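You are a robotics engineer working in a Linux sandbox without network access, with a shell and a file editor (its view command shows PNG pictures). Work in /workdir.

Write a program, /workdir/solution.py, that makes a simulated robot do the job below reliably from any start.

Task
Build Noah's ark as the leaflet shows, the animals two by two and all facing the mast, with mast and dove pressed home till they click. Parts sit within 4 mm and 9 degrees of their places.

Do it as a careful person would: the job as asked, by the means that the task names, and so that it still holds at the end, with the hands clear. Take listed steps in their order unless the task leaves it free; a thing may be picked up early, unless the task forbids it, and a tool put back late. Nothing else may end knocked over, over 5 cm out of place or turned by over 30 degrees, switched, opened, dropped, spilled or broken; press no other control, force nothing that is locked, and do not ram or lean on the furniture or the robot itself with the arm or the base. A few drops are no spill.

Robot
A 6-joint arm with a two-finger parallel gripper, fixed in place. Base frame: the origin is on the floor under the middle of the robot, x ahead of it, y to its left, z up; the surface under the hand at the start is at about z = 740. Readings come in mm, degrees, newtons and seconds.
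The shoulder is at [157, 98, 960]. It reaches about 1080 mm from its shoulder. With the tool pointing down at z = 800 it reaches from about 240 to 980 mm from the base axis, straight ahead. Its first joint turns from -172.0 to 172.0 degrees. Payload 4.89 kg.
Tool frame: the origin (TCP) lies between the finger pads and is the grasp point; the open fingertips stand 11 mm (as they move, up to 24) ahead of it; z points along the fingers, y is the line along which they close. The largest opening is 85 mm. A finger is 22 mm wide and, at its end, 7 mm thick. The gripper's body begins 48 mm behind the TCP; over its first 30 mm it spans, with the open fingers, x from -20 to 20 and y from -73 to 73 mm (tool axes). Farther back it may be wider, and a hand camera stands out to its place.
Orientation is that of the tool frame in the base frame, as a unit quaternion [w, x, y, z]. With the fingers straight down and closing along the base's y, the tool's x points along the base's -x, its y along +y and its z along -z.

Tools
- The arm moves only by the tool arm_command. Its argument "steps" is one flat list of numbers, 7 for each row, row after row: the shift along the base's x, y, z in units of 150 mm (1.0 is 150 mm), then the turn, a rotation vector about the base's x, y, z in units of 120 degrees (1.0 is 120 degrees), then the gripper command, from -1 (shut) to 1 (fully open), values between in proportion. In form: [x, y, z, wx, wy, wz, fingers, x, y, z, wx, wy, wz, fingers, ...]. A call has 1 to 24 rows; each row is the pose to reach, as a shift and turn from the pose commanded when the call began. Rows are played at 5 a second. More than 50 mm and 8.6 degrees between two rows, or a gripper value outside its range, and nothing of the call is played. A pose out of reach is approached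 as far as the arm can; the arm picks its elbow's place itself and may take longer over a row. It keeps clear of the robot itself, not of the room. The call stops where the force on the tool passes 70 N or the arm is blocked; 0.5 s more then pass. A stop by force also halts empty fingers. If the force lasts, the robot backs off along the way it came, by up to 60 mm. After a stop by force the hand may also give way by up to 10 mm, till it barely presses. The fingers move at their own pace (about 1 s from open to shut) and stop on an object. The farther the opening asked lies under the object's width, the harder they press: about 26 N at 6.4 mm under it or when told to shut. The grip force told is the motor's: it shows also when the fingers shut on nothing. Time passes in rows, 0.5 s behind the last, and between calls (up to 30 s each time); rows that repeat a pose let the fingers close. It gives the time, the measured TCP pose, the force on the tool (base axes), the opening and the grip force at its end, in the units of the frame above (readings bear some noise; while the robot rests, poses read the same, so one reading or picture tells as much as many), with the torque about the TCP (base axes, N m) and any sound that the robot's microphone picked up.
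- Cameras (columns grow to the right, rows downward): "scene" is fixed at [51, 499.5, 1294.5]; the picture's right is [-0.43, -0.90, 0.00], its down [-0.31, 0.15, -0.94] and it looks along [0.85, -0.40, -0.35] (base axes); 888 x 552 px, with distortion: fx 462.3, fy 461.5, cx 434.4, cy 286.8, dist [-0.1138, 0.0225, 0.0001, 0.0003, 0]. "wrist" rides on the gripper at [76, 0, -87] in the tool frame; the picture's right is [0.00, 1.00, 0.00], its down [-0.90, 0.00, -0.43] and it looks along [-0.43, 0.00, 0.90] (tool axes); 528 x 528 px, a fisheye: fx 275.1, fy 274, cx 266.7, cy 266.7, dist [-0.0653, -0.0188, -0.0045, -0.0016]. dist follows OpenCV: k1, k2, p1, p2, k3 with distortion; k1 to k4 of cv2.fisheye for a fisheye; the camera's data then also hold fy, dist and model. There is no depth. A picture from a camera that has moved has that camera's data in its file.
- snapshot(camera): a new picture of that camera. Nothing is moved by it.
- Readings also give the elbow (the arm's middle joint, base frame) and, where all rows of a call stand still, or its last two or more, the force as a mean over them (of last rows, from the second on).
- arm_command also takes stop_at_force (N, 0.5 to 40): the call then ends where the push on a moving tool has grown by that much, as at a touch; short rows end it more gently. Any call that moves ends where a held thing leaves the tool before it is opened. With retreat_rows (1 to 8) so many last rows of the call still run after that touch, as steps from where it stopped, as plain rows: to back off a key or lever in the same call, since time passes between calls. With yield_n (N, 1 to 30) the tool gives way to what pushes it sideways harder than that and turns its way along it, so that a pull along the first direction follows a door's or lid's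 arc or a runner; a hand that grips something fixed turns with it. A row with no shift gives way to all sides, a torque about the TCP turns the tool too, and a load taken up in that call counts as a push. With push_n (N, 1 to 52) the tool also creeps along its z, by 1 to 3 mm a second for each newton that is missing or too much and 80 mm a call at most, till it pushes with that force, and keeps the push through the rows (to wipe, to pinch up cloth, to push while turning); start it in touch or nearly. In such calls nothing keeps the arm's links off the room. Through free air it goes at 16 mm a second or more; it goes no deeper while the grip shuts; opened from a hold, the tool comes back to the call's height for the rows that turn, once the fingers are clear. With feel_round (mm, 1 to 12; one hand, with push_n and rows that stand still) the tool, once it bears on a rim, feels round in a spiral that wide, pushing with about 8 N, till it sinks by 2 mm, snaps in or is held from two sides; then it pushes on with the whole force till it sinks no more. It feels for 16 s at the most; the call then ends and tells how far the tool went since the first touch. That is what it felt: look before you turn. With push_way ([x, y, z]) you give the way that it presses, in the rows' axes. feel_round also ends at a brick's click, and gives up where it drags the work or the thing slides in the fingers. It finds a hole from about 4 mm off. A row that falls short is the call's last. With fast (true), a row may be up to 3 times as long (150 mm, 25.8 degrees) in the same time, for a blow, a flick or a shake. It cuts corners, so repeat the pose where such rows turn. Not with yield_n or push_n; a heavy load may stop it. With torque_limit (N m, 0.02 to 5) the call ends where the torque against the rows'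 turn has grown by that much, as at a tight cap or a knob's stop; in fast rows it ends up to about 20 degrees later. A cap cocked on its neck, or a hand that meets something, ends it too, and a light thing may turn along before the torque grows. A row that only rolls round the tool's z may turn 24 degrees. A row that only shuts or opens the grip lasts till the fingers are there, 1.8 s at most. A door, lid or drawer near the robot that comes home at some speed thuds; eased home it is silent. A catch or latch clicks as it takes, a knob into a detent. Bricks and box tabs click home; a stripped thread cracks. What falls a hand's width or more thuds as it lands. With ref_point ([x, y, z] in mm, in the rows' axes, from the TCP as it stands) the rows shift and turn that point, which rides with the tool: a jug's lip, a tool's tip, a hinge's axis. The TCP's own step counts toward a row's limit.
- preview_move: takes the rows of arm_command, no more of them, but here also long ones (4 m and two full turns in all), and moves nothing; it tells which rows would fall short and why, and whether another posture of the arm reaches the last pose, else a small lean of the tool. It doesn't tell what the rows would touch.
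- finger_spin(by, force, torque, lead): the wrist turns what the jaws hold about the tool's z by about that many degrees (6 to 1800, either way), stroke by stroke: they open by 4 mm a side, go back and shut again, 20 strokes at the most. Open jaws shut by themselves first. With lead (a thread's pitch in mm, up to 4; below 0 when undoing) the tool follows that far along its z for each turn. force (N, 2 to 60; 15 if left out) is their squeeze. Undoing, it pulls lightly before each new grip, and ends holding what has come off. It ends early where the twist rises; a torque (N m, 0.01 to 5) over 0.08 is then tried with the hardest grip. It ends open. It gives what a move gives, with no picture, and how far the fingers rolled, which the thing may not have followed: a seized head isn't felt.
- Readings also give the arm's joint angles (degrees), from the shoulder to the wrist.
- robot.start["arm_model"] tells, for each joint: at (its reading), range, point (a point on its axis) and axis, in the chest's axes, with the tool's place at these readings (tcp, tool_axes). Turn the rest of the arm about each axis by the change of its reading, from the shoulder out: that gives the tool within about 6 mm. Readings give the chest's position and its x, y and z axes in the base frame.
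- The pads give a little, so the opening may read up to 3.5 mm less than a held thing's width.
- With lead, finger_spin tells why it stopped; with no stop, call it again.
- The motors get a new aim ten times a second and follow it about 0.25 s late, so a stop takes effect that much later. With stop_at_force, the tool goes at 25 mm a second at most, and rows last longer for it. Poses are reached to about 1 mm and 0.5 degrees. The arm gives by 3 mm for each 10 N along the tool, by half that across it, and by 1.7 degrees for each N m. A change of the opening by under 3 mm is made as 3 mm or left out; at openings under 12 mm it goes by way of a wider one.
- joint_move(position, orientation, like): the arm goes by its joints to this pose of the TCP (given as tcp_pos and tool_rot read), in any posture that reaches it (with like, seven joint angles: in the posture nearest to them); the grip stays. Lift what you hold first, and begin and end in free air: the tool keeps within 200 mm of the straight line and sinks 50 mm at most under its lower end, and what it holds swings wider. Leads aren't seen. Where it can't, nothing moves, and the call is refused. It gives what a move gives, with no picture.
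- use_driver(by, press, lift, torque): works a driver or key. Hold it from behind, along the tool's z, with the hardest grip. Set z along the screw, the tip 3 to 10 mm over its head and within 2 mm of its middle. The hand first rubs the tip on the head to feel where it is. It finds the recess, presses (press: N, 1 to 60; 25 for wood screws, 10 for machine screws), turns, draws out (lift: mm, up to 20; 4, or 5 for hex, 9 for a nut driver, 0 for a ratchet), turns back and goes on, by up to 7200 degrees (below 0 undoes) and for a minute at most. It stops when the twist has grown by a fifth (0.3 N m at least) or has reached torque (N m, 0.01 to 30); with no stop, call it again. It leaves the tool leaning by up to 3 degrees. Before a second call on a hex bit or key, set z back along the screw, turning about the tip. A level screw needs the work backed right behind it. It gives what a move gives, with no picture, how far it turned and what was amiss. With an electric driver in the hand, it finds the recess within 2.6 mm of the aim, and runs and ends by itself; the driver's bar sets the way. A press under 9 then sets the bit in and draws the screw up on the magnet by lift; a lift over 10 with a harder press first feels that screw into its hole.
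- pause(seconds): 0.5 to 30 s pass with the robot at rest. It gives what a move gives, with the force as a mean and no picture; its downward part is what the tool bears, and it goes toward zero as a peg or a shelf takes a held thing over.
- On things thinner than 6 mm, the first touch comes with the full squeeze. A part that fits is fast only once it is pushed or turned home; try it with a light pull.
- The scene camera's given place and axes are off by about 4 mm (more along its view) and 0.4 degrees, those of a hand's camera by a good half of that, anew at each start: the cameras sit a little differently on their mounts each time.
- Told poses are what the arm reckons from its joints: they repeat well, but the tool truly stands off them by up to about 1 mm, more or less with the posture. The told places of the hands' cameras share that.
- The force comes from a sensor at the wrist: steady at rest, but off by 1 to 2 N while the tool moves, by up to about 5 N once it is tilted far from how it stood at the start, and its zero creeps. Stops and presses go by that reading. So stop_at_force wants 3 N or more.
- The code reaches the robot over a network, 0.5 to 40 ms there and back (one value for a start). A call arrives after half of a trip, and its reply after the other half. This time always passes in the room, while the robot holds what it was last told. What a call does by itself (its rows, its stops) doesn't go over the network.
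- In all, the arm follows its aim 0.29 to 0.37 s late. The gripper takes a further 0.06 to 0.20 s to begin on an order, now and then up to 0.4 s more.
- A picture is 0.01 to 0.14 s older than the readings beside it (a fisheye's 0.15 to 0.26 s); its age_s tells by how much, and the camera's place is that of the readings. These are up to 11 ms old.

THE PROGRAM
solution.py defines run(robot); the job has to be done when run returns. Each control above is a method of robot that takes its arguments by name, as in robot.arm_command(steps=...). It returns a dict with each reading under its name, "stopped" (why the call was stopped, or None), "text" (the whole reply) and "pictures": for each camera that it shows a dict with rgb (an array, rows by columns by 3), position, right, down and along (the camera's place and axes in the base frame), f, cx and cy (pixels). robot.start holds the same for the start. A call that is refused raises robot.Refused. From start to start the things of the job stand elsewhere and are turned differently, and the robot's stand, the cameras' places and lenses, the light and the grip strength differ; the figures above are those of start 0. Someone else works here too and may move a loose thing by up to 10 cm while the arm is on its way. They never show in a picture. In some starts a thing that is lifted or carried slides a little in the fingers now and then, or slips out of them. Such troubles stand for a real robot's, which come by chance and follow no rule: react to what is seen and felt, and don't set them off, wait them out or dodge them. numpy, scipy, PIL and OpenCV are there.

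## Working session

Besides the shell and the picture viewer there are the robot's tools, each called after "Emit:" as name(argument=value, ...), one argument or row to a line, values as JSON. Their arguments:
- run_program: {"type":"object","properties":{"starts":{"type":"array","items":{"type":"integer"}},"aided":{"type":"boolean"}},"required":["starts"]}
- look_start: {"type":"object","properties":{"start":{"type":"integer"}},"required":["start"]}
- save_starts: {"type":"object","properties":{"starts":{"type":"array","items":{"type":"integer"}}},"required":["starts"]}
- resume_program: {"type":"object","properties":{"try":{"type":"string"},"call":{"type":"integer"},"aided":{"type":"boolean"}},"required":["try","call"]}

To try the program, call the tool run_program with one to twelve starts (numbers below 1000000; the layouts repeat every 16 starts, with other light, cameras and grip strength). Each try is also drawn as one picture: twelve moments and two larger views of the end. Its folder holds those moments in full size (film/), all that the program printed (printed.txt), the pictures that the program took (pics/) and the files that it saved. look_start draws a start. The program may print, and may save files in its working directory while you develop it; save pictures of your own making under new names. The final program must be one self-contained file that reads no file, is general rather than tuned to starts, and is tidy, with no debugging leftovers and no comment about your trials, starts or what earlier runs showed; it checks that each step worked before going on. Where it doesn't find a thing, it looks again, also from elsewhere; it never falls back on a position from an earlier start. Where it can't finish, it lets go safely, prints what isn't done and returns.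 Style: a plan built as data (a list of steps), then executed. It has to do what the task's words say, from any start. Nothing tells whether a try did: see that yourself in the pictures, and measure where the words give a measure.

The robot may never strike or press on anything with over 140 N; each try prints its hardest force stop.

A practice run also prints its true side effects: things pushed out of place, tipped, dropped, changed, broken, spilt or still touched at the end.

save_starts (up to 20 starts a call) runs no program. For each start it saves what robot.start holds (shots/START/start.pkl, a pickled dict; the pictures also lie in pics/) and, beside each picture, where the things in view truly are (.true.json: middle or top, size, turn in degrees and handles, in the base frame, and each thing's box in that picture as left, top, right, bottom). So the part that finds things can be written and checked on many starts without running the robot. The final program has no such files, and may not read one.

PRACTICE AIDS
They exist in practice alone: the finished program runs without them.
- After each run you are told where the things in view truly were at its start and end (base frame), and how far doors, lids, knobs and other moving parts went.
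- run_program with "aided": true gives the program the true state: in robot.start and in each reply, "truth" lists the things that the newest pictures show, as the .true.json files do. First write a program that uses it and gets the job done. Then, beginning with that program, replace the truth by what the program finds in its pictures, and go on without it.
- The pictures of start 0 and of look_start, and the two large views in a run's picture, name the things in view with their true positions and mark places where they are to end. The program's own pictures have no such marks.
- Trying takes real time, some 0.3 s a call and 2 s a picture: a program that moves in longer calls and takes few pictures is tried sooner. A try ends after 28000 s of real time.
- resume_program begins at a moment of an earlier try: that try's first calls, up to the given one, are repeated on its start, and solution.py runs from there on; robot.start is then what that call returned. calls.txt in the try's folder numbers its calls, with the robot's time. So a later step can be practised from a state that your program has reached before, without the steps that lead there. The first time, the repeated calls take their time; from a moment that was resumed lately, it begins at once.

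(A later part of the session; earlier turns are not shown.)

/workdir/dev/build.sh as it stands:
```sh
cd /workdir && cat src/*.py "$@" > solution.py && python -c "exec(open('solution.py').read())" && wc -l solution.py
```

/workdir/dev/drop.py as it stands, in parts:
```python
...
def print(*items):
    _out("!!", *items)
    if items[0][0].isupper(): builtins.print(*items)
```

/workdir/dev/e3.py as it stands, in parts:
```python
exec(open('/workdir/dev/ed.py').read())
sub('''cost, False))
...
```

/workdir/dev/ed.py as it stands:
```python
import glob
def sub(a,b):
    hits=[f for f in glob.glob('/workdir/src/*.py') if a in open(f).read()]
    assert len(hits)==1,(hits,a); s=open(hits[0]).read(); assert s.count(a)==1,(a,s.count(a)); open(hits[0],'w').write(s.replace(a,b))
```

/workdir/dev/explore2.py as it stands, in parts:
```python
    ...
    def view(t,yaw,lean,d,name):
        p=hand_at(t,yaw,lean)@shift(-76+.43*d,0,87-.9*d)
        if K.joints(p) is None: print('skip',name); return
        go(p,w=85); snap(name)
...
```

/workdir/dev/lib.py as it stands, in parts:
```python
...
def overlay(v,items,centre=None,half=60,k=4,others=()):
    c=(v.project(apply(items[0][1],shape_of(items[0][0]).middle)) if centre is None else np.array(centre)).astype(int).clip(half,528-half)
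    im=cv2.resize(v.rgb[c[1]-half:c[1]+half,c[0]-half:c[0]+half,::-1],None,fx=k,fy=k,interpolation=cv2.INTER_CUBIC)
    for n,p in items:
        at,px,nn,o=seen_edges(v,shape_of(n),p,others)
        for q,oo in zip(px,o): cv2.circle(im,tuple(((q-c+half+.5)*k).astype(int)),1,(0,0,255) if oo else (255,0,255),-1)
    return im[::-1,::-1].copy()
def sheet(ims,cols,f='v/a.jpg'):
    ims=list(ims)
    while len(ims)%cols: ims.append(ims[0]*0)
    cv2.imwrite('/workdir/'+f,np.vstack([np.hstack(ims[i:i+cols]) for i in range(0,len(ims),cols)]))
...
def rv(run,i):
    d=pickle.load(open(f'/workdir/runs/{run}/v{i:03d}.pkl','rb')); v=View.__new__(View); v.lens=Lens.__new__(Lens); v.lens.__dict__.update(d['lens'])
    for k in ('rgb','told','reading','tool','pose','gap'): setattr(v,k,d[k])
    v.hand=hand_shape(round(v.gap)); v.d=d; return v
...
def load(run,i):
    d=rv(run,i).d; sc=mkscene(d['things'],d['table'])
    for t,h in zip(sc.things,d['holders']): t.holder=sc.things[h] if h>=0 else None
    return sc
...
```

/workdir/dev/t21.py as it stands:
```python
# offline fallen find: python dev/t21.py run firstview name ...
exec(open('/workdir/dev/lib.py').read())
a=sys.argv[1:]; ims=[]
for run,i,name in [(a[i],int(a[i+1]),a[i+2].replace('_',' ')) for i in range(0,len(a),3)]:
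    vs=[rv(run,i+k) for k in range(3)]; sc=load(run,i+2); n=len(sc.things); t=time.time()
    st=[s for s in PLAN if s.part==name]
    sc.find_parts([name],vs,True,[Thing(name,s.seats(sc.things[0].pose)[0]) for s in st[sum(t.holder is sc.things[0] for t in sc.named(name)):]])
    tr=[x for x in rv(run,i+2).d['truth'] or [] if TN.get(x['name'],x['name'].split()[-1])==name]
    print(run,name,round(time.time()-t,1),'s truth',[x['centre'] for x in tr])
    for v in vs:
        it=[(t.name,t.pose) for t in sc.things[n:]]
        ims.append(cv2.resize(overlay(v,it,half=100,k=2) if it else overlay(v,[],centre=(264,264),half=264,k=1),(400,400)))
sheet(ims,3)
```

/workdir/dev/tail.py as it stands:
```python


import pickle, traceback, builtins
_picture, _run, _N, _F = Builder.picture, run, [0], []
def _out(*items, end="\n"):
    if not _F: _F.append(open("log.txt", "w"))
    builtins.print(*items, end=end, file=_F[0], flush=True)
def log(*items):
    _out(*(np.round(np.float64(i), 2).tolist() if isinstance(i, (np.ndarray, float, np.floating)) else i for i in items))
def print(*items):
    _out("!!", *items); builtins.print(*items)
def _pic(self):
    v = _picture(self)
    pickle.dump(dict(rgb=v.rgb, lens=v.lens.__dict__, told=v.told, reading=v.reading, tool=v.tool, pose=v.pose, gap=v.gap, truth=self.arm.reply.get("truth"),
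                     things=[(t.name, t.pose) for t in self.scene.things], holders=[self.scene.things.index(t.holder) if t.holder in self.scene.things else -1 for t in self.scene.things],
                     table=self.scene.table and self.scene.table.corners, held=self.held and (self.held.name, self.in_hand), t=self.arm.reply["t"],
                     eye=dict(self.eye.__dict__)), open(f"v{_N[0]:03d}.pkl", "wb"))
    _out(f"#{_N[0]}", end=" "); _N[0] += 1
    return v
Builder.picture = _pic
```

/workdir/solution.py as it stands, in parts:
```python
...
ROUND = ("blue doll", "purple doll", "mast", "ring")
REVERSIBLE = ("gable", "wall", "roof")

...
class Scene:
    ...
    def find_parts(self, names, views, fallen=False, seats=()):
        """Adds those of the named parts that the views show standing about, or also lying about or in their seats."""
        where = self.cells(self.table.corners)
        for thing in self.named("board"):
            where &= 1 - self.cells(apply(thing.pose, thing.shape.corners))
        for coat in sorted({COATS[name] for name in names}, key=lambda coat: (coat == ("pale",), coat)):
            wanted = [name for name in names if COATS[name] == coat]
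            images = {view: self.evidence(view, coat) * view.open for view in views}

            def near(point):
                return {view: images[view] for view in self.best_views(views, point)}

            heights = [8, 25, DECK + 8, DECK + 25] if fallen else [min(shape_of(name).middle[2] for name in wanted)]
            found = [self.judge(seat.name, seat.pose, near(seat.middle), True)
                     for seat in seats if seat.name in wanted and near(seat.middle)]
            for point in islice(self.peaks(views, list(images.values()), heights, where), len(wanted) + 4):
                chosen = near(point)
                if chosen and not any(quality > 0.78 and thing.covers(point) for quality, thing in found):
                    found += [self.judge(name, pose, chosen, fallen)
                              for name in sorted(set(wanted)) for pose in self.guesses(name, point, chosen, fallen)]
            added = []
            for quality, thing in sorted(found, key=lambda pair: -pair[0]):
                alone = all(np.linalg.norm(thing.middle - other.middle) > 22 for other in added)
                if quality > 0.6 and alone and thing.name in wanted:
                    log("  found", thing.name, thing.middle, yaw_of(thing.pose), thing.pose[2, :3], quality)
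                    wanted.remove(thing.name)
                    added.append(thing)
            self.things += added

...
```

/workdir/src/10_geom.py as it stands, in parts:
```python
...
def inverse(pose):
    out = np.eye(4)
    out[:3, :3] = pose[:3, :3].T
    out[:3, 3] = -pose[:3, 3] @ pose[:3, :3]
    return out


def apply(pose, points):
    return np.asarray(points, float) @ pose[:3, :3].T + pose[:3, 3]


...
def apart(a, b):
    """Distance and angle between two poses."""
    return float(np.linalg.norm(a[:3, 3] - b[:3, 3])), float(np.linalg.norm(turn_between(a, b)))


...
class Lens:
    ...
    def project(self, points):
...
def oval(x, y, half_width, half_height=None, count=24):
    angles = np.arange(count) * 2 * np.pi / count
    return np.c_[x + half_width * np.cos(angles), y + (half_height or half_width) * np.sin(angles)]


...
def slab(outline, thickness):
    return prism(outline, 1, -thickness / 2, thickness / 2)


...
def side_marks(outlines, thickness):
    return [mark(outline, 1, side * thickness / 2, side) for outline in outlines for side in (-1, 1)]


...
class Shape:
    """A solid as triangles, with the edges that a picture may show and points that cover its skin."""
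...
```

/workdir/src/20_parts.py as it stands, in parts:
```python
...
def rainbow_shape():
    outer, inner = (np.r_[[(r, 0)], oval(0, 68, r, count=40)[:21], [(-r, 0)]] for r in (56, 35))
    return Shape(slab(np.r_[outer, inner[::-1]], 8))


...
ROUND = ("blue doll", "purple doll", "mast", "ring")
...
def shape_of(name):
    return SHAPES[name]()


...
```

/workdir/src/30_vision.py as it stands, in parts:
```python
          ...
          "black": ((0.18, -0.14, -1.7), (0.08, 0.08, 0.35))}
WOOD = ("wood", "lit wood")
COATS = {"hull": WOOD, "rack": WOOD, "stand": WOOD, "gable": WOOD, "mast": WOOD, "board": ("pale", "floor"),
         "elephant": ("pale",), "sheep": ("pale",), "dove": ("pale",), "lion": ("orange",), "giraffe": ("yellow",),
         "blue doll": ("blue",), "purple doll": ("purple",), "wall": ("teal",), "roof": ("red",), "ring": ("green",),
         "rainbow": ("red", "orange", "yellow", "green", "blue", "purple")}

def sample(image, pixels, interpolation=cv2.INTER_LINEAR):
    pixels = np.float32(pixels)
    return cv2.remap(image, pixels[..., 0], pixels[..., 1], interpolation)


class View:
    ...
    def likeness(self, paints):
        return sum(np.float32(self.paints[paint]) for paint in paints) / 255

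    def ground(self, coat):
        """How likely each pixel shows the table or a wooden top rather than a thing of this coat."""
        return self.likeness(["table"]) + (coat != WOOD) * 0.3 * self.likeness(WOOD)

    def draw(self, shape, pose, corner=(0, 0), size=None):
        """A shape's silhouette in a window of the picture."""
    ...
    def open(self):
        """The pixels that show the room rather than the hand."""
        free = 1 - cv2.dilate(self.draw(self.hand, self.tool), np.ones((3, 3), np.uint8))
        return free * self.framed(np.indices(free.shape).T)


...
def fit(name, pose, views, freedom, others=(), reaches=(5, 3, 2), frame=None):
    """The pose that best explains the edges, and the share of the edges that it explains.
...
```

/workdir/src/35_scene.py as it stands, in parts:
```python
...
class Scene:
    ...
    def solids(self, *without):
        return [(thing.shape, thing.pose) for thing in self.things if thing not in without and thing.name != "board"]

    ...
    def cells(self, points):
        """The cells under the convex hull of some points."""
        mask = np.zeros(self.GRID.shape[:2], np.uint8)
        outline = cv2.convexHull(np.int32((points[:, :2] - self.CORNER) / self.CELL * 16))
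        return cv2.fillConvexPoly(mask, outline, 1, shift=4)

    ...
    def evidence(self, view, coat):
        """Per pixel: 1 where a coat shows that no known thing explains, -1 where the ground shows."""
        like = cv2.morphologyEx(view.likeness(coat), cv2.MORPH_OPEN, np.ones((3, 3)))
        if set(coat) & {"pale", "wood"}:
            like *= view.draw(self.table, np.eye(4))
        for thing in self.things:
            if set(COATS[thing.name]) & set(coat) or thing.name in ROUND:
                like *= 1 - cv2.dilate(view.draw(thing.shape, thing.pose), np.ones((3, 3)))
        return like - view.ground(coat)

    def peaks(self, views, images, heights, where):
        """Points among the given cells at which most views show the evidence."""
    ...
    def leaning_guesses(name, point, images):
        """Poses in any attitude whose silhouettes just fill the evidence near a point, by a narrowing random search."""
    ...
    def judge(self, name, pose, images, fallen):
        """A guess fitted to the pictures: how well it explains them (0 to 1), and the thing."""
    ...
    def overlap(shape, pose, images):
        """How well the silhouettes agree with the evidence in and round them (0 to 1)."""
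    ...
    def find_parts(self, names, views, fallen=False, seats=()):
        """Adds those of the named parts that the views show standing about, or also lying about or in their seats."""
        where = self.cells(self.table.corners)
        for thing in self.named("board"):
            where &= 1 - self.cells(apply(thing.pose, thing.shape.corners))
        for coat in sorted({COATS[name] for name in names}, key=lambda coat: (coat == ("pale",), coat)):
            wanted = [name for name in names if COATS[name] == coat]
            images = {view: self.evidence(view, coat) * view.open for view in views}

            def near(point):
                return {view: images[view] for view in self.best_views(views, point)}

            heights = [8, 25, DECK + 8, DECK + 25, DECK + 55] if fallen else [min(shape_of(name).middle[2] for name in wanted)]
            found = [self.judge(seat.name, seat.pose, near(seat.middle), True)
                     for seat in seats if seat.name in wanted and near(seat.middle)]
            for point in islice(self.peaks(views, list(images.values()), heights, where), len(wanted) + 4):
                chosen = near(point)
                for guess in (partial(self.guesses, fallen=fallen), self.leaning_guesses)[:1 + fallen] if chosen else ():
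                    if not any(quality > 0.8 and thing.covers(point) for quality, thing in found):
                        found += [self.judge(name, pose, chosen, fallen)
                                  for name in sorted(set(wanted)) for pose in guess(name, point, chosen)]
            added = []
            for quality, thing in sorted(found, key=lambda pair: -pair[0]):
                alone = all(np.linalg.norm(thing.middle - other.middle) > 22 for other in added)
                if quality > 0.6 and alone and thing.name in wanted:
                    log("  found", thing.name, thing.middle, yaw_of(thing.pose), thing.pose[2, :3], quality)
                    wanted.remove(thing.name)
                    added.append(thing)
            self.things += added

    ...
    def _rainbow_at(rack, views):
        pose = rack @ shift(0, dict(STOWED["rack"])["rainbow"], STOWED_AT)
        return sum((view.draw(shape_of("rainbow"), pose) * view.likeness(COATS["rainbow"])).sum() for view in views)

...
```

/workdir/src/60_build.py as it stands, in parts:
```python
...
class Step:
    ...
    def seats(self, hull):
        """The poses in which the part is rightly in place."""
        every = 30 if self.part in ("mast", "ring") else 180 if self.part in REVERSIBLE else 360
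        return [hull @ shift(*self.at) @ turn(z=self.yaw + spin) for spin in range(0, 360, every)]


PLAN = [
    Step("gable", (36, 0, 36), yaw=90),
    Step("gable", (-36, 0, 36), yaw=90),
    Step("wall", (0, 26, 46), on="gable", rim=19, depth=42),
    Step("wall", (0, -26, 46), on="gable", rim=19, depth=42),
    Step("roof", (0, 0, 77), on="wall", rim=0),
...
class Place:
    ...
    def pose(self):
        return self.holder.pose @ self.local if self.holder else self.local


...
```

View /workdir/v/a.jpg

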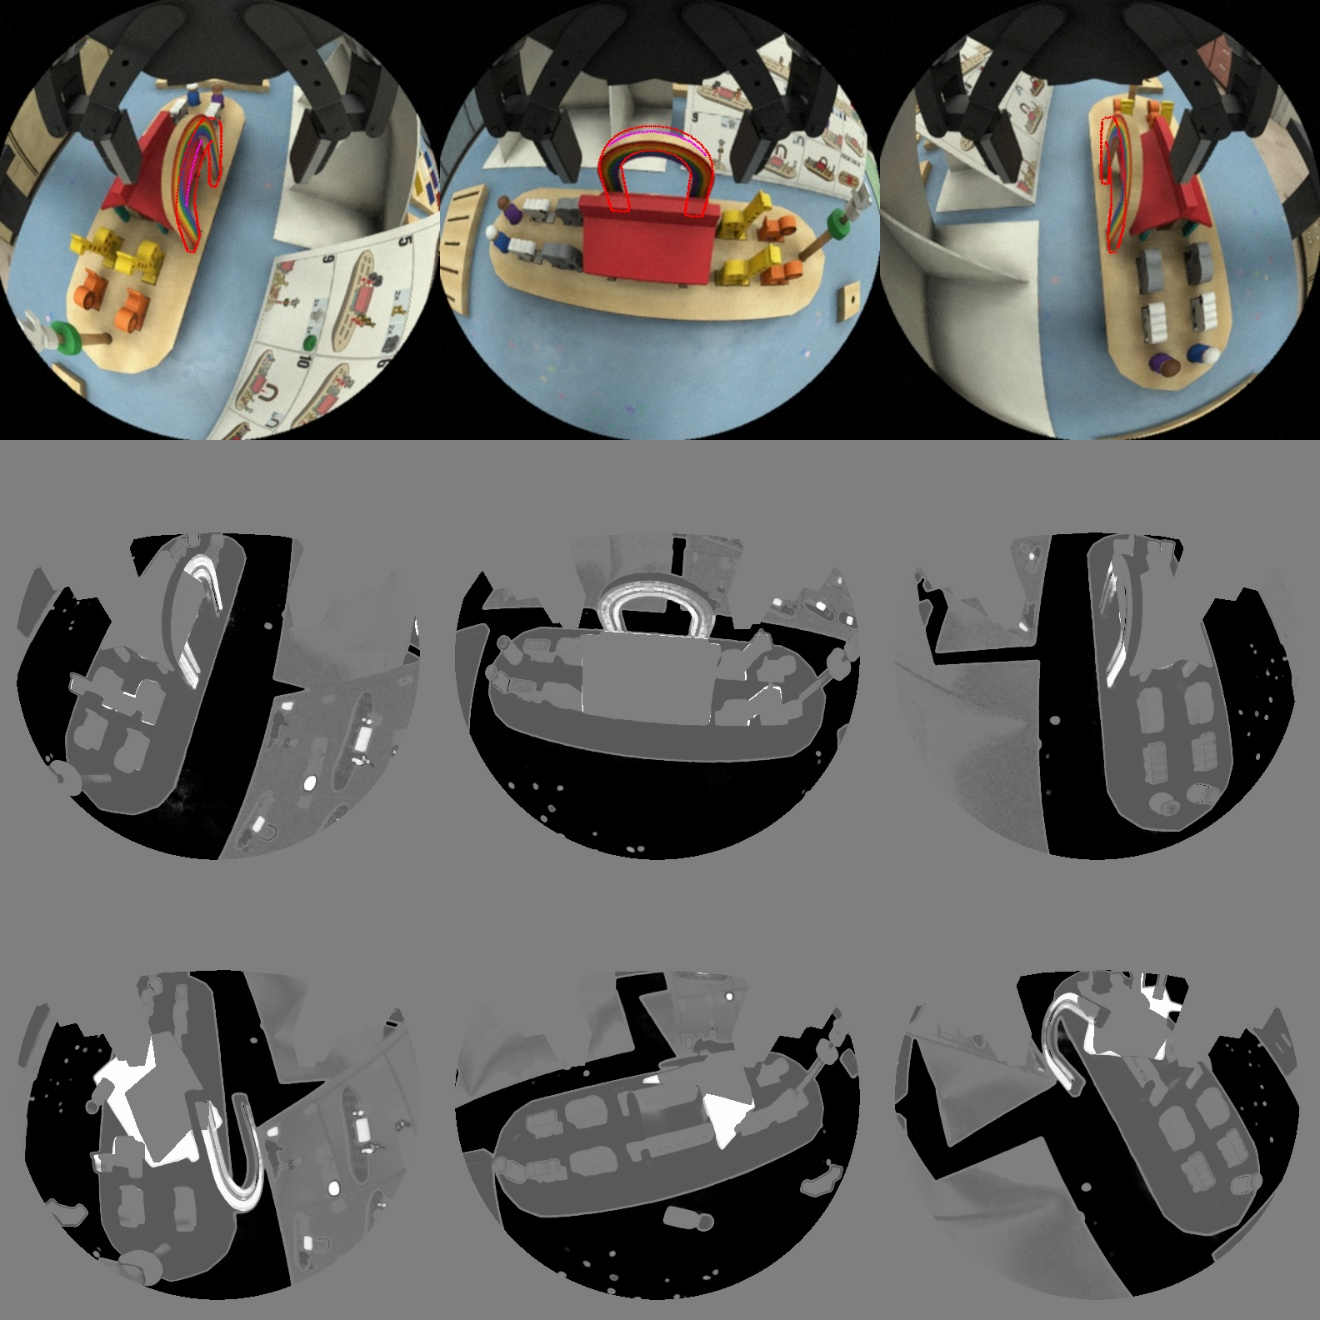

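```bash
cd /workdir && cat > /tmp/t.py <<'EOF'
exec(open('/workdir/dev/lib.py').read())
ims=[]
for run in ('012_start17','012_start18'):
    n=len(glob.glob(f'runs/{run}/v*.pkl'))
    best=[]
    for i in list(range(16,30))+list(range(n-4,n)):
        v=rv(run,i); p=[p for nm,p in v.d['things'] if nm=='rainbow'][0]
        e=apply(inverse(p),v.pose[:3,3])-[0,0,70]; 
        px=v.project(apply(p,shape_of('rainbow').corners))
        best.append((sample(v.open,px[None]).mean()**3*abs(e[1])/np.linalg.norm(e)**2,i,np.sign(e[1])))
    for _,i,s in sorted(best)[-2:]:
        v=rv(run,i); p=[p for nm,p in v.d['things'] if nm=='rainbow'][0]
        x,z=np.meshgrid(np.arange(-65,65,1/3),np.arange(135,-5,-1/3))
        im=sample(v.rgb,v.project(apply(p,np.dstack([x,0*x+4*s,z]))),cv2.INTER_CUBIC)[...,::-1].copy()
        for r in (35,56): cv2.ellipse(im,(195,(135-68)*3),(r*3,r*3),0,180,270,(255,255,255),1)
        ims.append(im)
sheet(ims,4)
EOF
timeout 100 python /tmp/t.py
```

```text
(no output)
```

View /workdir/v/a.jpg

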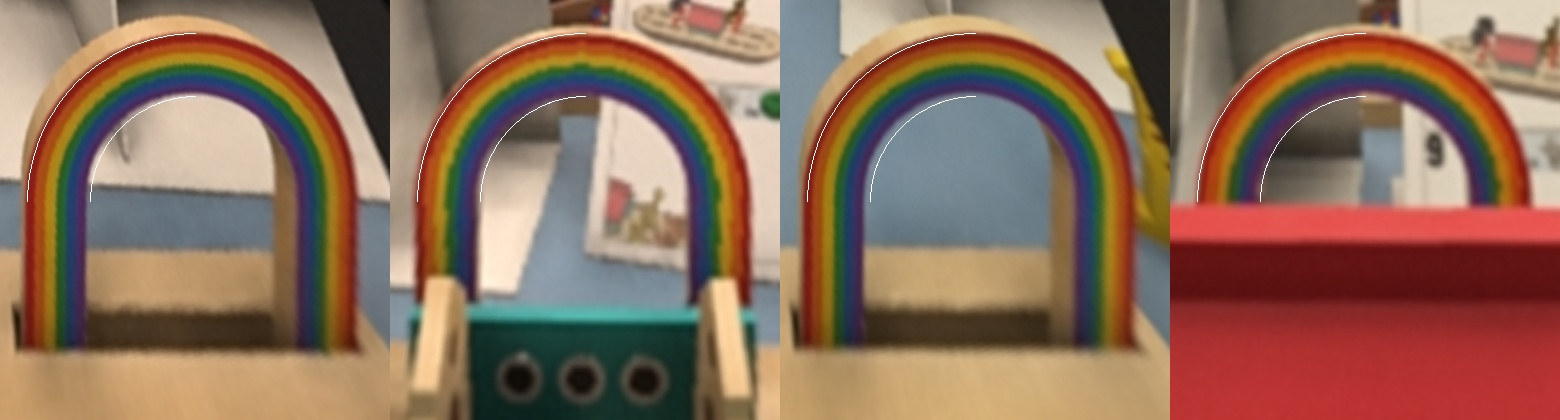

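```bash
cd /workdir && cat > /tmp/e4.py <<'EOF'
exec(open('/workdir/dev/ed.py').read())
sub('''    outer, inner = (np.r_[[(r, 0)], oval(0, 68, r, count=40)[:21], [(-r, 0)]] for r in (56, 35))
    return Shape(slab(np.r_[outer, inner[::-1]], 8))''','''    def arch(radius, foot):
        return np.r_[[(radius, foot)], oval(0, 68, radius, count=40)[:21], [(-radius, foot)]]

    stripe = np.r_[arch(49, 10), arch(45.5, 10)[::-1]]
    return Shape(slab(np.r_[arch(56, 0), arch(35, 0)[::-1]], 8), side_marks([stripe], 8))''')
sub('''         "rainbow": ("red", "orange", "yellow", "green", "blue", "purple")}''','''         "rainbow": STRIPES + WOOD}''')
sub('''WOOD = ("wood", "lit wood")
''','''WOOD, STRIPES = ("wood", "lit wood"), ("red", "orange", "yellow", "green", "blue", "purple")
''')
sub('''view.likeness(COATS["rainbow"])''','view.likeness(STRIPES)')
sub('(coat != WOOD) * 0.3','("wood" not in coat) * 0.3')
sub('''        like = cv2.morphologyEx(view.likeness(coat), cv2.MORPH_OPEN, np.ones((3, 3)))
        if set(coat) & {"pale", "wood"}:
            like *= view.draw(self.table, np.eye(4))
        for thing in self.things:
            if set(COATS[thing.name]) & set(coat) or thing.name in ROUND:
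                like *= 1 - cv2.dilate(view.draw(thing.shape, thing.pose), np.ones((3, 3)))
        return like - view.ground(coat)
''','''        table = view.draw(self.table, np.eye(4))
        layers = {paint: view.likeness([paint]) * (table if paint in ("pale", *WOOD) else 1) for paint in coat}
        for thing in self.things:
            for paint in coat:
                if paint in COATS[thing.name] or thing.name in ROUND or (thing.name == "board" and paint in WOOD):
                    layers[paint] *= 1 - cv2.dilate(view.draw(thing.shape, thing.pose), np.ones((3, 3)))
        return cv2.morphologyEx(sum(layers.values()), cv2.MORPH_OPEN, np.ones((3, 3))) - view.ground(coat)
''')
sub("[:1 + fallen] if chosen else ():","[:1 + fallen] if len(chosen) > fallen else ():")
EOF
python /tmp/e4.py; timeout 500 python dev/t21.py 012_start16 163 rainbow 012_start19 187 rainbow 2>&1 | cut -c1-200
```

```text
012_start16 rainbow 2.1 s truth []
012_start19 rainbow 36.7 s truth []
```

```bash
cd /workdir && cat > /tmp/t.py <<'EOF'
exec(open('/workdir/dev/lib.py').read())
ims=[]
for run,i in (('012_start16',163),):
    vs=[rv(run,i+k) for k in range(3)]; sc=load(run,i+2)
    images={v:sc.evidence(v,COATS['rainbow'])*v.open for v in vs}
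    seat=PLAN[-1].seats(sc.things[0].pose)[0]
    q,t=sc.judge('rainbow',seat,images,True); print(q,sc.overlap(t.shape,t.pose,images),inverse(seat)@t.pose)
    print(fit('rainbow',seat,vs,(1,1,1,1,1,1),sc.solids())[1])
    where = sc.cells(sc.table.corners)
    print(list(islice(sc.peaks(vs,list(images.values()),[8,25,54,71,101],where),5)))
    for g in sc.leaning_guesses('rainbow',t.middle,images):
        q,t2=sc.judge('rainbow',g,images,True); print(q,apart(seat,t2.pose),apart(seat,g))
    for v in vs: ims.append(cv2.resize(overlay(v,[('rainbow',t.pose)],half=100,k=3,others=sc.solids()),(500,500)))
sheet(ims,3)
EOF
timeout 100 python /tmp/t.py
```

```text
0.45566392 0.5222228 [[ 1.   -0.01 -0.02  1.55]
 [ 0.01  1.    0.01 -2.84]
 [ 0.02 -0.01  1.   -3.7 ]
 [ 0.    0.    0.    1.  ]]
0.3676748582230624
[array([ 925., -190.,  794.]), array([980., -35., 748.]), array([ 960., -225.,  765.]), array([ 985., -245.,  748.]), array([ 905., -165.,  811.])]
0.27737793 (123.3184945465607, 126.94950426278685) (122.09414107372362, 126.66054945672039)
0.3034904 (131.81021518437834, 105.93535581609036) (127.17865144454883, 108.21660765708987)
0.16445974 (167.61620638133803, 83.9039628854414) (165.67360479424843, 82.76778835276122)
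0.23899323 (126.94683089856902, 126.92659588251556) (126.86820330304717, 126.81868307768504)
0.17604262 (164.95620295247733, 167.6368364620075) (166.59132674299303, 169.11926445849343)
0.1952895 (179.29558668958234, 79.40749867217151) (182.34771238997018, 79.8825440113273)
0.71017003 (4.825037785774223, 10.047583899747918) (8.7410894758598, 12.74095782352048)
0.7181928 (4.550663064220583, 178.8548250272412) (9.16738241979051, 178.16817304213924)
```

View /workdir/v/a.jpg

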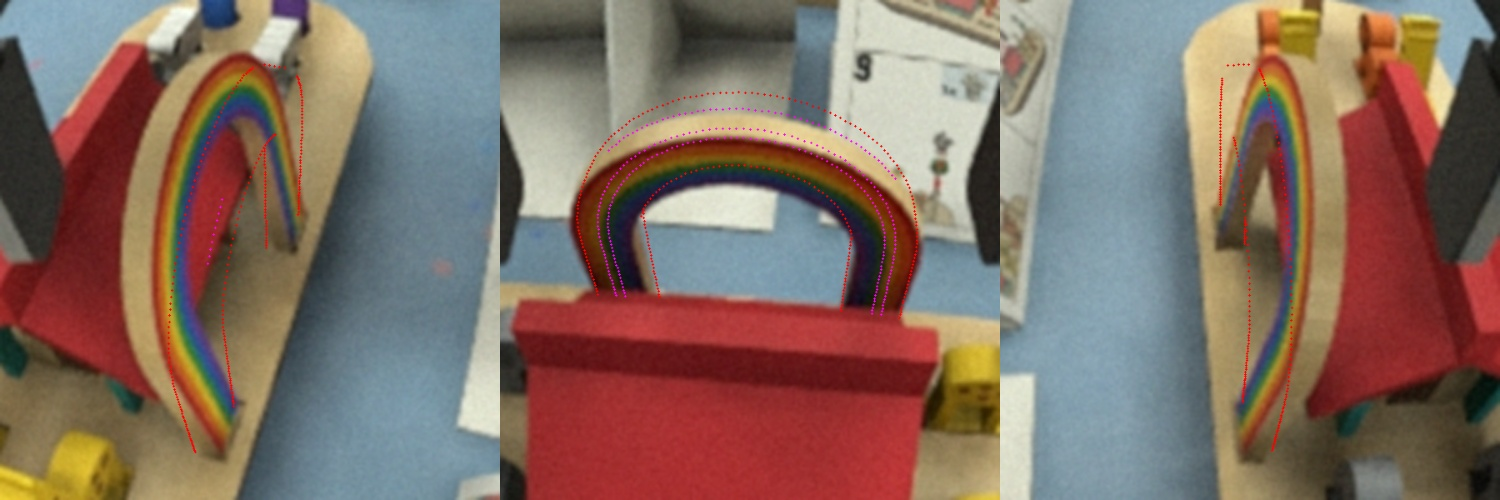

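```bash
cd /workdir && cat > /tmp/e5.py <<'EOF'
exec(open('/workdir/dev/ed.py').read())
sub('''            for point in islice(self.peaks(views, list(images.values()), heights, where), len(wanted) + 4):
''','''            hints = [thing.middle for quality, thing in found if quality > 0.35]
            for point in chain(islice(self.peaks(views, list(images.values()), heights, where), len(wanted) + 4), hints):
''')
sub('REVERSIBLE = ("gable", "wall", "roof")','REVERSIBLE = ("gable", "wall", "roof", "rainbow")')
EOF
python /tmp/e5.py; timeout 500 python dev/t21.py 012_start16 163 rainbow 2>&1 | cut -c1-200; sh dev/build.sh dev/tail.py dev/drop.py; python -c "import ast;ast.parse(open('solution.py').read())"
```

```text
  found rainbow [804.88, 91.82, 838.68] 89.79 [-0.01, -0.17, 0.99] 0.72
012_start16 rainbow 9.8 s truth []
1911 solution.py
```

Emit:
run_program(
  starts=[17,18,19,20,21,22],
  aided=true,
)

```text
start 17: the program ran to its end; ended at 1515 s after 835 calls; force stops 0; side effects: none; picture: runs/013_start17/film.png
truly, at the start (base frame, mm): ark hull middle [767.0, 189.0, 763.0], turned -41.0 degrees; cabin gable middle [421.0, 387.0, 782.0], turned -42.0 degrees; cabin wall middle [458.0, 428.0, 764.0], turned -42.0 degrees; cabin gable middle [495.0, 468.0, 782.0], turned -42.0 degrees; cabin wall middle [532.0, 509.0, 764.0], turned -42.0 degrees; cabin roof middle [1090.0, -67.0, 766.0], turned -55.0 degrees; wooden sheep middle [562.0, 152.0, 760.0], turned 94.0 degrees; wooden giraffe middle [708.0, 422.0, 782.0], turned 172.0 degrees; wooden lion middle [681.0, 79.0, 764.0], turned 20.0 degrees; wooden elephant middle [619.0, 15.0, 764.0], turned -28.0 degrees; wooden lion middle [789.0, -66.0, 764.0], turned -106.0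 degrees; wooden elephant middle [497.0, 280.0, 764.0], turned -84.0 degrees; wooden sheep middle [616.0, 84.0, 760.0], turned -123.0 degrees; wooden giraffe middle [536.0, 82.0, 782.0], turned 104.0 degrees; blue peg doll middle [721.0, -85.0, 767.0], turned -43.0 degrees; purple peg doll middle [841.0, -129.0, 767.0], turned 12.0 degrees
truly, at the end (base frame, mm): ark hull middle [767.0, 189.0, 763.0], turned -41.0 degrees; cabin gable middle [740.0, 212.0, 813.0], turned -131.0 degrees; cabin wall middle [785.0, 208.0, 805.0], turned -40.0 degrees; cabin wall middle [751.0, 169.0, 805.0], turned -41.0 degrees; cabin roof middle [770.0, 187.0, 844.0], turned 140.0 degrees; wooden sheep middle [679.0, 301.0, 796.0], turned -41.0 degrees; wooden giraffe middle [823.0, 115.0, 818.0], turned -41.0 degrees; wooden lion middle [856.0, 77.0, 800.0], turned -40.0 degrees; wooden elephant middle [706.0, 223.0, 793.0], turned -39.0 degrees; wooden lion middle [891.0, 118.0, 800.0], turned -41.0 degrees; wooden elephant middle [718.0, 267.0, 800.0], turned -41.0 degrees; wooden sheep middle [644.0, 260.0, 796.0], turned -41.0 degrees; wooden giraffe middle [853.0, 150.0, 818.0], turned -41.0 degrees; blue peg doll middle [611.0, 295.0, 803.0], turned -41.0 degrees; purple peg doll middle [638.0, 327.0, 803.0], turned -39.0 degrees; lookout ring middle [908.0, 67.0, 866.0], turned -125.0 degrees
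Not in place: roof, giraffe, elephant

start 18: the program ran to its end; ended at 1260 s after 644 calls; force stops 0; side effects: none; picture: runs/013_start18/film.png
truly, at the start (base frame, mm): ark hull middle [654.0, 338.0, 763.0], turned -43.0 degrees; cabin gable middle [272.0, 429.0, 782.0], turned -30.0 degrees; cabin wall middle [300.0, 477.0, 764.0], turned -30.0 degrees; cabin gable middle [327.0, 525.0, 782.0], turned -30.0 degrees; cabin wall middle [354.0, 573.0, 764.0], turned -30.0 degrees; cabin roof middle [887.0, 108.0, 766.0], turned 77.0 degrees; wooden sheep middle [420.0, 232.0, 760.0], turned -30.0 degrees; wooden giraffe middle [509.0, 593.0, 782.0], turned 116.0 degrees; wooden lion middle [371.0, 299.0, 764.0], turned -179.0 degrees; wooden elephant middle [373.0, 363.0, 764.0], turned 47.0 degrees; wooden lion middle [454.0, 370.0, 764.0], turned -104.0 degrees; wooden elephant middle [461.0, 275.0, 764.0], turned -137.0 degrees; wooden sheep middle [589.0, 40.0, 760.0], turned -133.0 degrees; wooden giraffe middle [534.0, 155.0, 782.0], turned -115.0 degrees; blue peg doll middle [659.0, 145.0, 767.0], turned -115.0 degrees; purple peg doll middle [643.0, 58.0, 767.0], turned -175.0 degrees
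truly, at the end (base frame, mm): ark hull middle [654.0, 338.0, 763.0], turned -43.0 degrees; cabin gable middle [680.0, 313.0, 813.0], turned 47.0 degrees; cabin wall middle [299.0, 476.0, 764.0], turned -30.0 degrees; cabin gable middle [631.0, 360.0, 813.0], turned 47.0 degrees; cabin wall middle [353.0, 572.0, 764.0], turned -30.0 degrees; cabin roof middle [887.0, 108.0, 766.0], turned 77.0 degrees; wooden sheep middle [533.0, 415.0, 796.0], turned -43.0 degrees; wooden giraffe middle [636.0, 569.0, 750.0], turned -41.0 degrees; wooden lion middle [774.0, 261.0, 800.0], turned -43.0 degrees; wooden elephant middle [571.0, 379.0, 800.0], turned -43.0 degrees; wooden lion middle [738.0, 222.0, 800.0], turned -43.0 degrees; wooden elephant middle [608.0, 417.0, 800.0], turned -45.0 degrees; wooden sheep middle [570.0, 454.0, 796.0], turned -44.0 degrees; wooden giraffe middle [738.0, 295.0, 818.0], turned -43.0 degrees; blue peg doll middle [503.0, 450.0, 803.0], turned -40.0 degrees; purple peg doll middle [531.0, 481.0, 803.0], turned -41.0 degrees
Not in place: gable, wall, wall, roof, giraffe

start 19: the program ran to its end; ended at 1224 s after 663 calls; force stops 0; side effects: none; picture: runs/013_start19/film.png
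truly, at the start (base frame, mm): ark hull middle [656.0, 327.0, 763.0], turned -47.0 degrees; cabin gable middle [262.0, 431.0, 782.0], turned -45.0 degrees; cabin wall middle [300.0, 470.0, 764.0], turned -45.0 degrees; cabin gable middle [339.0, 509.0, 782.0], turned -45.0 degrees; cabin wall middle [378.0, 548.0, 764.0], turned -45.0 degrees; cabin roof middle [847.0, 48.0, 766.0], turned -35.0 degrees; wooden sheep middle [278.0, 599.0, 760.0], turned 12.0 degrees; wooden giraffe middle [468.0, 672.0, 782.0], turned -118.0 degrees; wooden lion middle [581.0, 217.0, 764.0], turned 145.0 degrees; wooden elephant middle [648.0, 37.0, 764.0], turned -147.0 degrees; wooden lion middle [390.0, 398.0, 764.0], turned -47.0 degrees; wooden elephant middle [312.0, 339.0, 764.0], turned 54.0 degrees; wooden sheep middle [473.0, 285.0, 760.0], turned -169.0 degrees; wooden giraffe middle [444.0, 212.0, 782.0], turned -67.0 degrees; blue peg doll middle [539.0, 278.0, 767.0], turned 54.0 degrees; purple peg doll middle [618.0, -27.0, 767.0], turned -12.0 degrees
truly, at the end (base frame, mm): ark hull middle [656.0, 327.0, 763.0], turned -47.0 degrees; cabin gable middle [631.0, 354.0, 813.0], turned -137.0 degrees; cabin wall middle [674.0, 345.0, 805.0], turned -47.0 degrees; cabin wall middle [636.0, 310.0, 805.0], turned -47.0 degrees; cabin roof middle [656.0, 327.0, 843.0], turned 133.0 degrees; wooden sheep middle [541.0, 411.0, 796.0], turned -47.0 degrees; wooden giraffe middle [697.0, 242.0, 818.0], turned -47.0 degrees; wooden lion middle [771.0, 241.0, 800.0], turned -47.0 degrees; wooden elephant middle [576.0, 372.0, 800.0], turned -47.0 degrees; wooden lion middle [732.0, 206.0, 800.0], turned -47.0 degrees; wooden elephant middle [615.0, 409.0, 800.0], turned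 -47.0 degrees; wooden sheep middle [580.0, 447.0, 796.0], turned -47.0 degrees; wooden giraffe middle [737.0, 279.0, 818.0], turned -46.0 degrees; blue peg doll middle [513.0, 449.0, 803.0], turned -47.0 degrees; purple peg doll middle [544.0, 478.0, 803.0], turned -49.0 degrees; lookout ring middle [782.0, 190.0, 866.0], turned 97.0 degrees
Not in place: dove

start 20: the program ran to its end; ended at 1700 s after 843 calls; force stops 0; side effects: none; picture: runs/013_start20/film.png
truly, at the start (base frame, mm): ark hull middle [639.0, 350.0, 763.0], turned -45.0 degrees; cabin gable middle [205.0, 480.0, 782.0], turned -59.0 degrees; cabin wall middle [252.0, 509.0, 764.0], turned -59.0 degrees; cabin gable middle [299.0, 538.0, 782.0], turned -59.0 degrees; cabin wall middle [346.0, 566.0, 764.0], turned -59.0 degrees; cabin roof middle [950.0, 50.0, 766.0], turned -113.0 degrees; wooden sheep middle [469.0, 244.0, 760.0], turned -57.0 degrees; wooden giraffe middle [548.0, 612.0, 782.0], turned -43.0 degrees; wooden lion middle [675.0, 96.0, 764.0], turned -6.0 degrees; wooden elephant middle [391.0, 330.0, 764.0], turned 34.0 degrees; wooden lion middle [446.0, 194.0, 764.0], turned -134.0 degrees; wooden elephant middle [572.0, 257.0, 764.0], turned -60.0 degrees; wooden sheep middle [741.0, -66.0, 760.0], turned 99.0 degrees; wooden giraffe middle [644.0, 159.0, 782.0], turned -67.0 degrees; blue peg doll middle [727.0, -129.0, 767.0], turned -87.0 degrees; purple peg doll middle [783.0, 107.0, 767.0], turned 25.0 degrees
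truly, at the end (base frame, mm): ark hull middle [639.0, 350.0, 763.0], turned -45.0 degrees; cabin gable middle [664.0, 324.0, 813.0], turned 45.0 degrees; cabin wall middle [620.0, 331.0, 805.0], turned -45.0 degrees; cabin gable middle [613.0, 375.0, 813.0], turned 45.0 degrees; cabin wall middle [657.0, 367.0, 805.0], turned -45.0 degrees; cabin roof middle [839.0, 157.0, 786.0], turned 173.0 degrees; wooden sheep middle [559.0, 468.0, 796.0], turned -45.0 degrees; wooden giraffe middle [683.0, 266.0, 818.0], turned -45.0 degrees; wooden lion middle [719.0, 232.0, 800.0], turned -45.0 degrees; wooden elephant middle [558.0, 392.0, 800.0], turned -45.0 degrees; wooden lion middle [758.0, 269.0, 800.0], turned -45.0 degrees; wooden elephant middle [596.0, 430.0, 800.0], turned -45.0 degrees; wooden sheep middle [580.0, 403.0, 806.0], turned -27.0 degrees; wooden giraffe middle [722.0, 306.0, 818.0], turned -45.0 degrees; blue peg doll middle [491.0, 467.0, 803.0], turned -46.0 degrees; purple peg doll middle [522.0, 497.0, 803.0], turned -45.0 degrees
Not in place: roof, sheep

start 21: the program ran to its end; ended at 993 s after 554 calls; force stops 0; side effects: none; picture: runs/013_start21/film.png
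truly, at the start (base frame, mm): ark hull middle [754.0, 369.0, 763.0], turned -43.0 degrees; cabin gable middle [345.0, 428.0, 782.0], turned -45.0 degrees; cabin wall middle [383.0, 467.0, 764.0], turned -45.0 degrees; cabin gable middle [422.0, 506.0, 782.0], turned -45.0 degrees; cabin wall middle [461.0, 545.0, 764.0], turned -45.0 degrees; cabin roof middle [978.0, 147.0, 766.0], turned -36.0 degrees; wooden sheep middle [616.0, 252.0, 760.0], turned 92.0 degrees; wooden giraffe middle [586.0, 588.0, 782.0], turned 111.0 degrees; wooden lion middle [494.0, 412.0, 764.0], turned -3.0 degrees; wooden elephant middle [528.0, 254.0, 764.0], turned 32.0 degrees; wooden lion middle [670.0, 279.0, 764.0], turned -45.0 degrees; wooden elephant middle [700.0, 175.0, 764.0], turned -149.0 degrees; wooden sheep middle [887.0, -113.0, 760.0], turned -43.0 degrees; wooden giraffe middle [749.0, 127.0, 782.0], turned -24.0 degrees; blue peg doll middle [696.0, 114.0, 767.0], turned -113.0 degrees; purple peg doll middle [834.0, 128.0, 767.0], turned -6.0 degrees
truly, at the end (base frame, mm): ark hull middle [754.0, 368.0, 763.0], turned -42.0 degrees; cabin gable middle [724.0, 396.0, 813.0], turned 48.0 degrees; cabin wall middle [383.0, 467.0, 764.0], turned -45.0 degrees; cabin gable middle [780.0, 344.0, 813.0], turned 48.0 degrees; cabin wall middle [461.0, 545.0, 764.0], turned -45.0 degrees; cabin roof middle [978.0, 147.0, 766.0], turned -36.0 degrees; wooden sheep middle [668.0, 482.0, 796.0], turned -42.0 degrees; wooden giraffe middle [839.0, 327.0, 818.0], turned -42.0 degrees; wooden lion middle [876.0, 293.0, 800.0], turned -42.0 degrees; wooden elephant middle [708.0, 447.0, 800.0], turned -42.0 degrees; wooden lion middle [840.0, 254.0, 800.0], turned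 -42.0 degrees; wooden elephant middle [670.0, 407.0, 800.0], turned -42.0 degrees; wooden sheep middle [632.0, 443.0, 796.0], turned -42.0 degrees; wooden giraffe middle [802.0, 287.0, 818.0], turned -42.0 degrees; blue peg doll middle [601.0, 478.0, 803.0], turned -39.0 degrees; purple peg doll middle [629.0, 510.0, 803.0], turned -45.0 degrees
Not in place: gable, wall, wall, roof

start 22: the program ran to its end; ended at 1211 s after 630 calls; force stops 0; side effects: none; picture: runs/013_start22/film.png
truly, at the start (base frame, mm): ark hull middle [714.0, 467.0, 763.0], turned -45.0 degrees; cabin gable middle [338.0, 627.0, 782.0], turned -46.0 degrees; cabin wall middle [377.0, 665.0, 764.0], turned -46.0 degrees; cabin gable middle [417.0, 703.0, 782.0], turned -46.0 degrees; cabin wall middle [457.0, 741.0, 764.0], turned -46.0 degrees; cabin roof middle [1051.0, 141.0, 766.0], turned 156.0 degrees; wooden sheep middle [690.0, 659.0, 760.0], turned 76.0 degrees; wooden giraffe middle [499.0, 490.0, 782.0], turned 155.0 degrees; wooden lion middle [689.0, 202.0, 764.0], turned -39.0 degrees; wooden elephant middle [593.0, 333.0, 764.0], turned -49.0 degrees; wooden lion middle [613.0, 388.0, 764.0], turned 79.0 degrees; wooden elephant middle [933.0, 277.0, 764.0], turned -95.0 degrees; wooden sheep middle [651.0, 294.0, 760.0], turned 25.0 degrees; wooden giraffe middle [718.0, 254.0, 782.0], turned 173.0 degrees; blue peg doll middle [770.0, 132.0, 767.0], turned -54.0 degrees; purple peg doll middle [890.0, 208.0, 767.0], turned 130.0 degrees
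truly, at the end (base frame, mm): ark hull middle [714.0, 467.0, 763.0], turned -45.0 degrees; cabin gable middle [576.0, 422.0, 743.0], turned -17.0 degrees; cabin wall middle [377.0, 665.0, 764.0], turned -46.0 degrees; cabin gable middle [739.0, 441.0, 813.0], turned 45.0 degrees; cabin wall middle [457.0, 741.0, 764.0], turned -46.0 degrees; cabin roof middle [1051.0, 141.0, 766.0], turned 156.0 degrees; wooden sheep middle [596.0, 547.0, 796.0], turned -45.0 degrees; wooden giraffe middle [796.0, 422.0, 818.0], turned -45.0 degrees; wooden lion middle [795.0, 348.0, 800.0], turned -45.0 degrees; wooden elephant middle [671.0, 548.0, 800.0], turned -45.0 degrees; wooden lion middle [833.0, 386.0, 800.0], turned -45.0 degrees; wooden elephant middle [633.0, 510.0, 800.0], turned -45.0 degrees; wooden sheep middle [634.0, 585.0, 796.0], turned -45.0 degrees; wooden giraffe middle [807.0, 253.0, 747.0], turned 81.0 degrees; blue peg doll middle [566.0, 583.0, 803.0], turned -44.0 degrees; purple peg doll middle [596.0, 614.0, 803.0], turned -45.0 degrees
Not in place: gable, wall, wall, roof, giraffe
```

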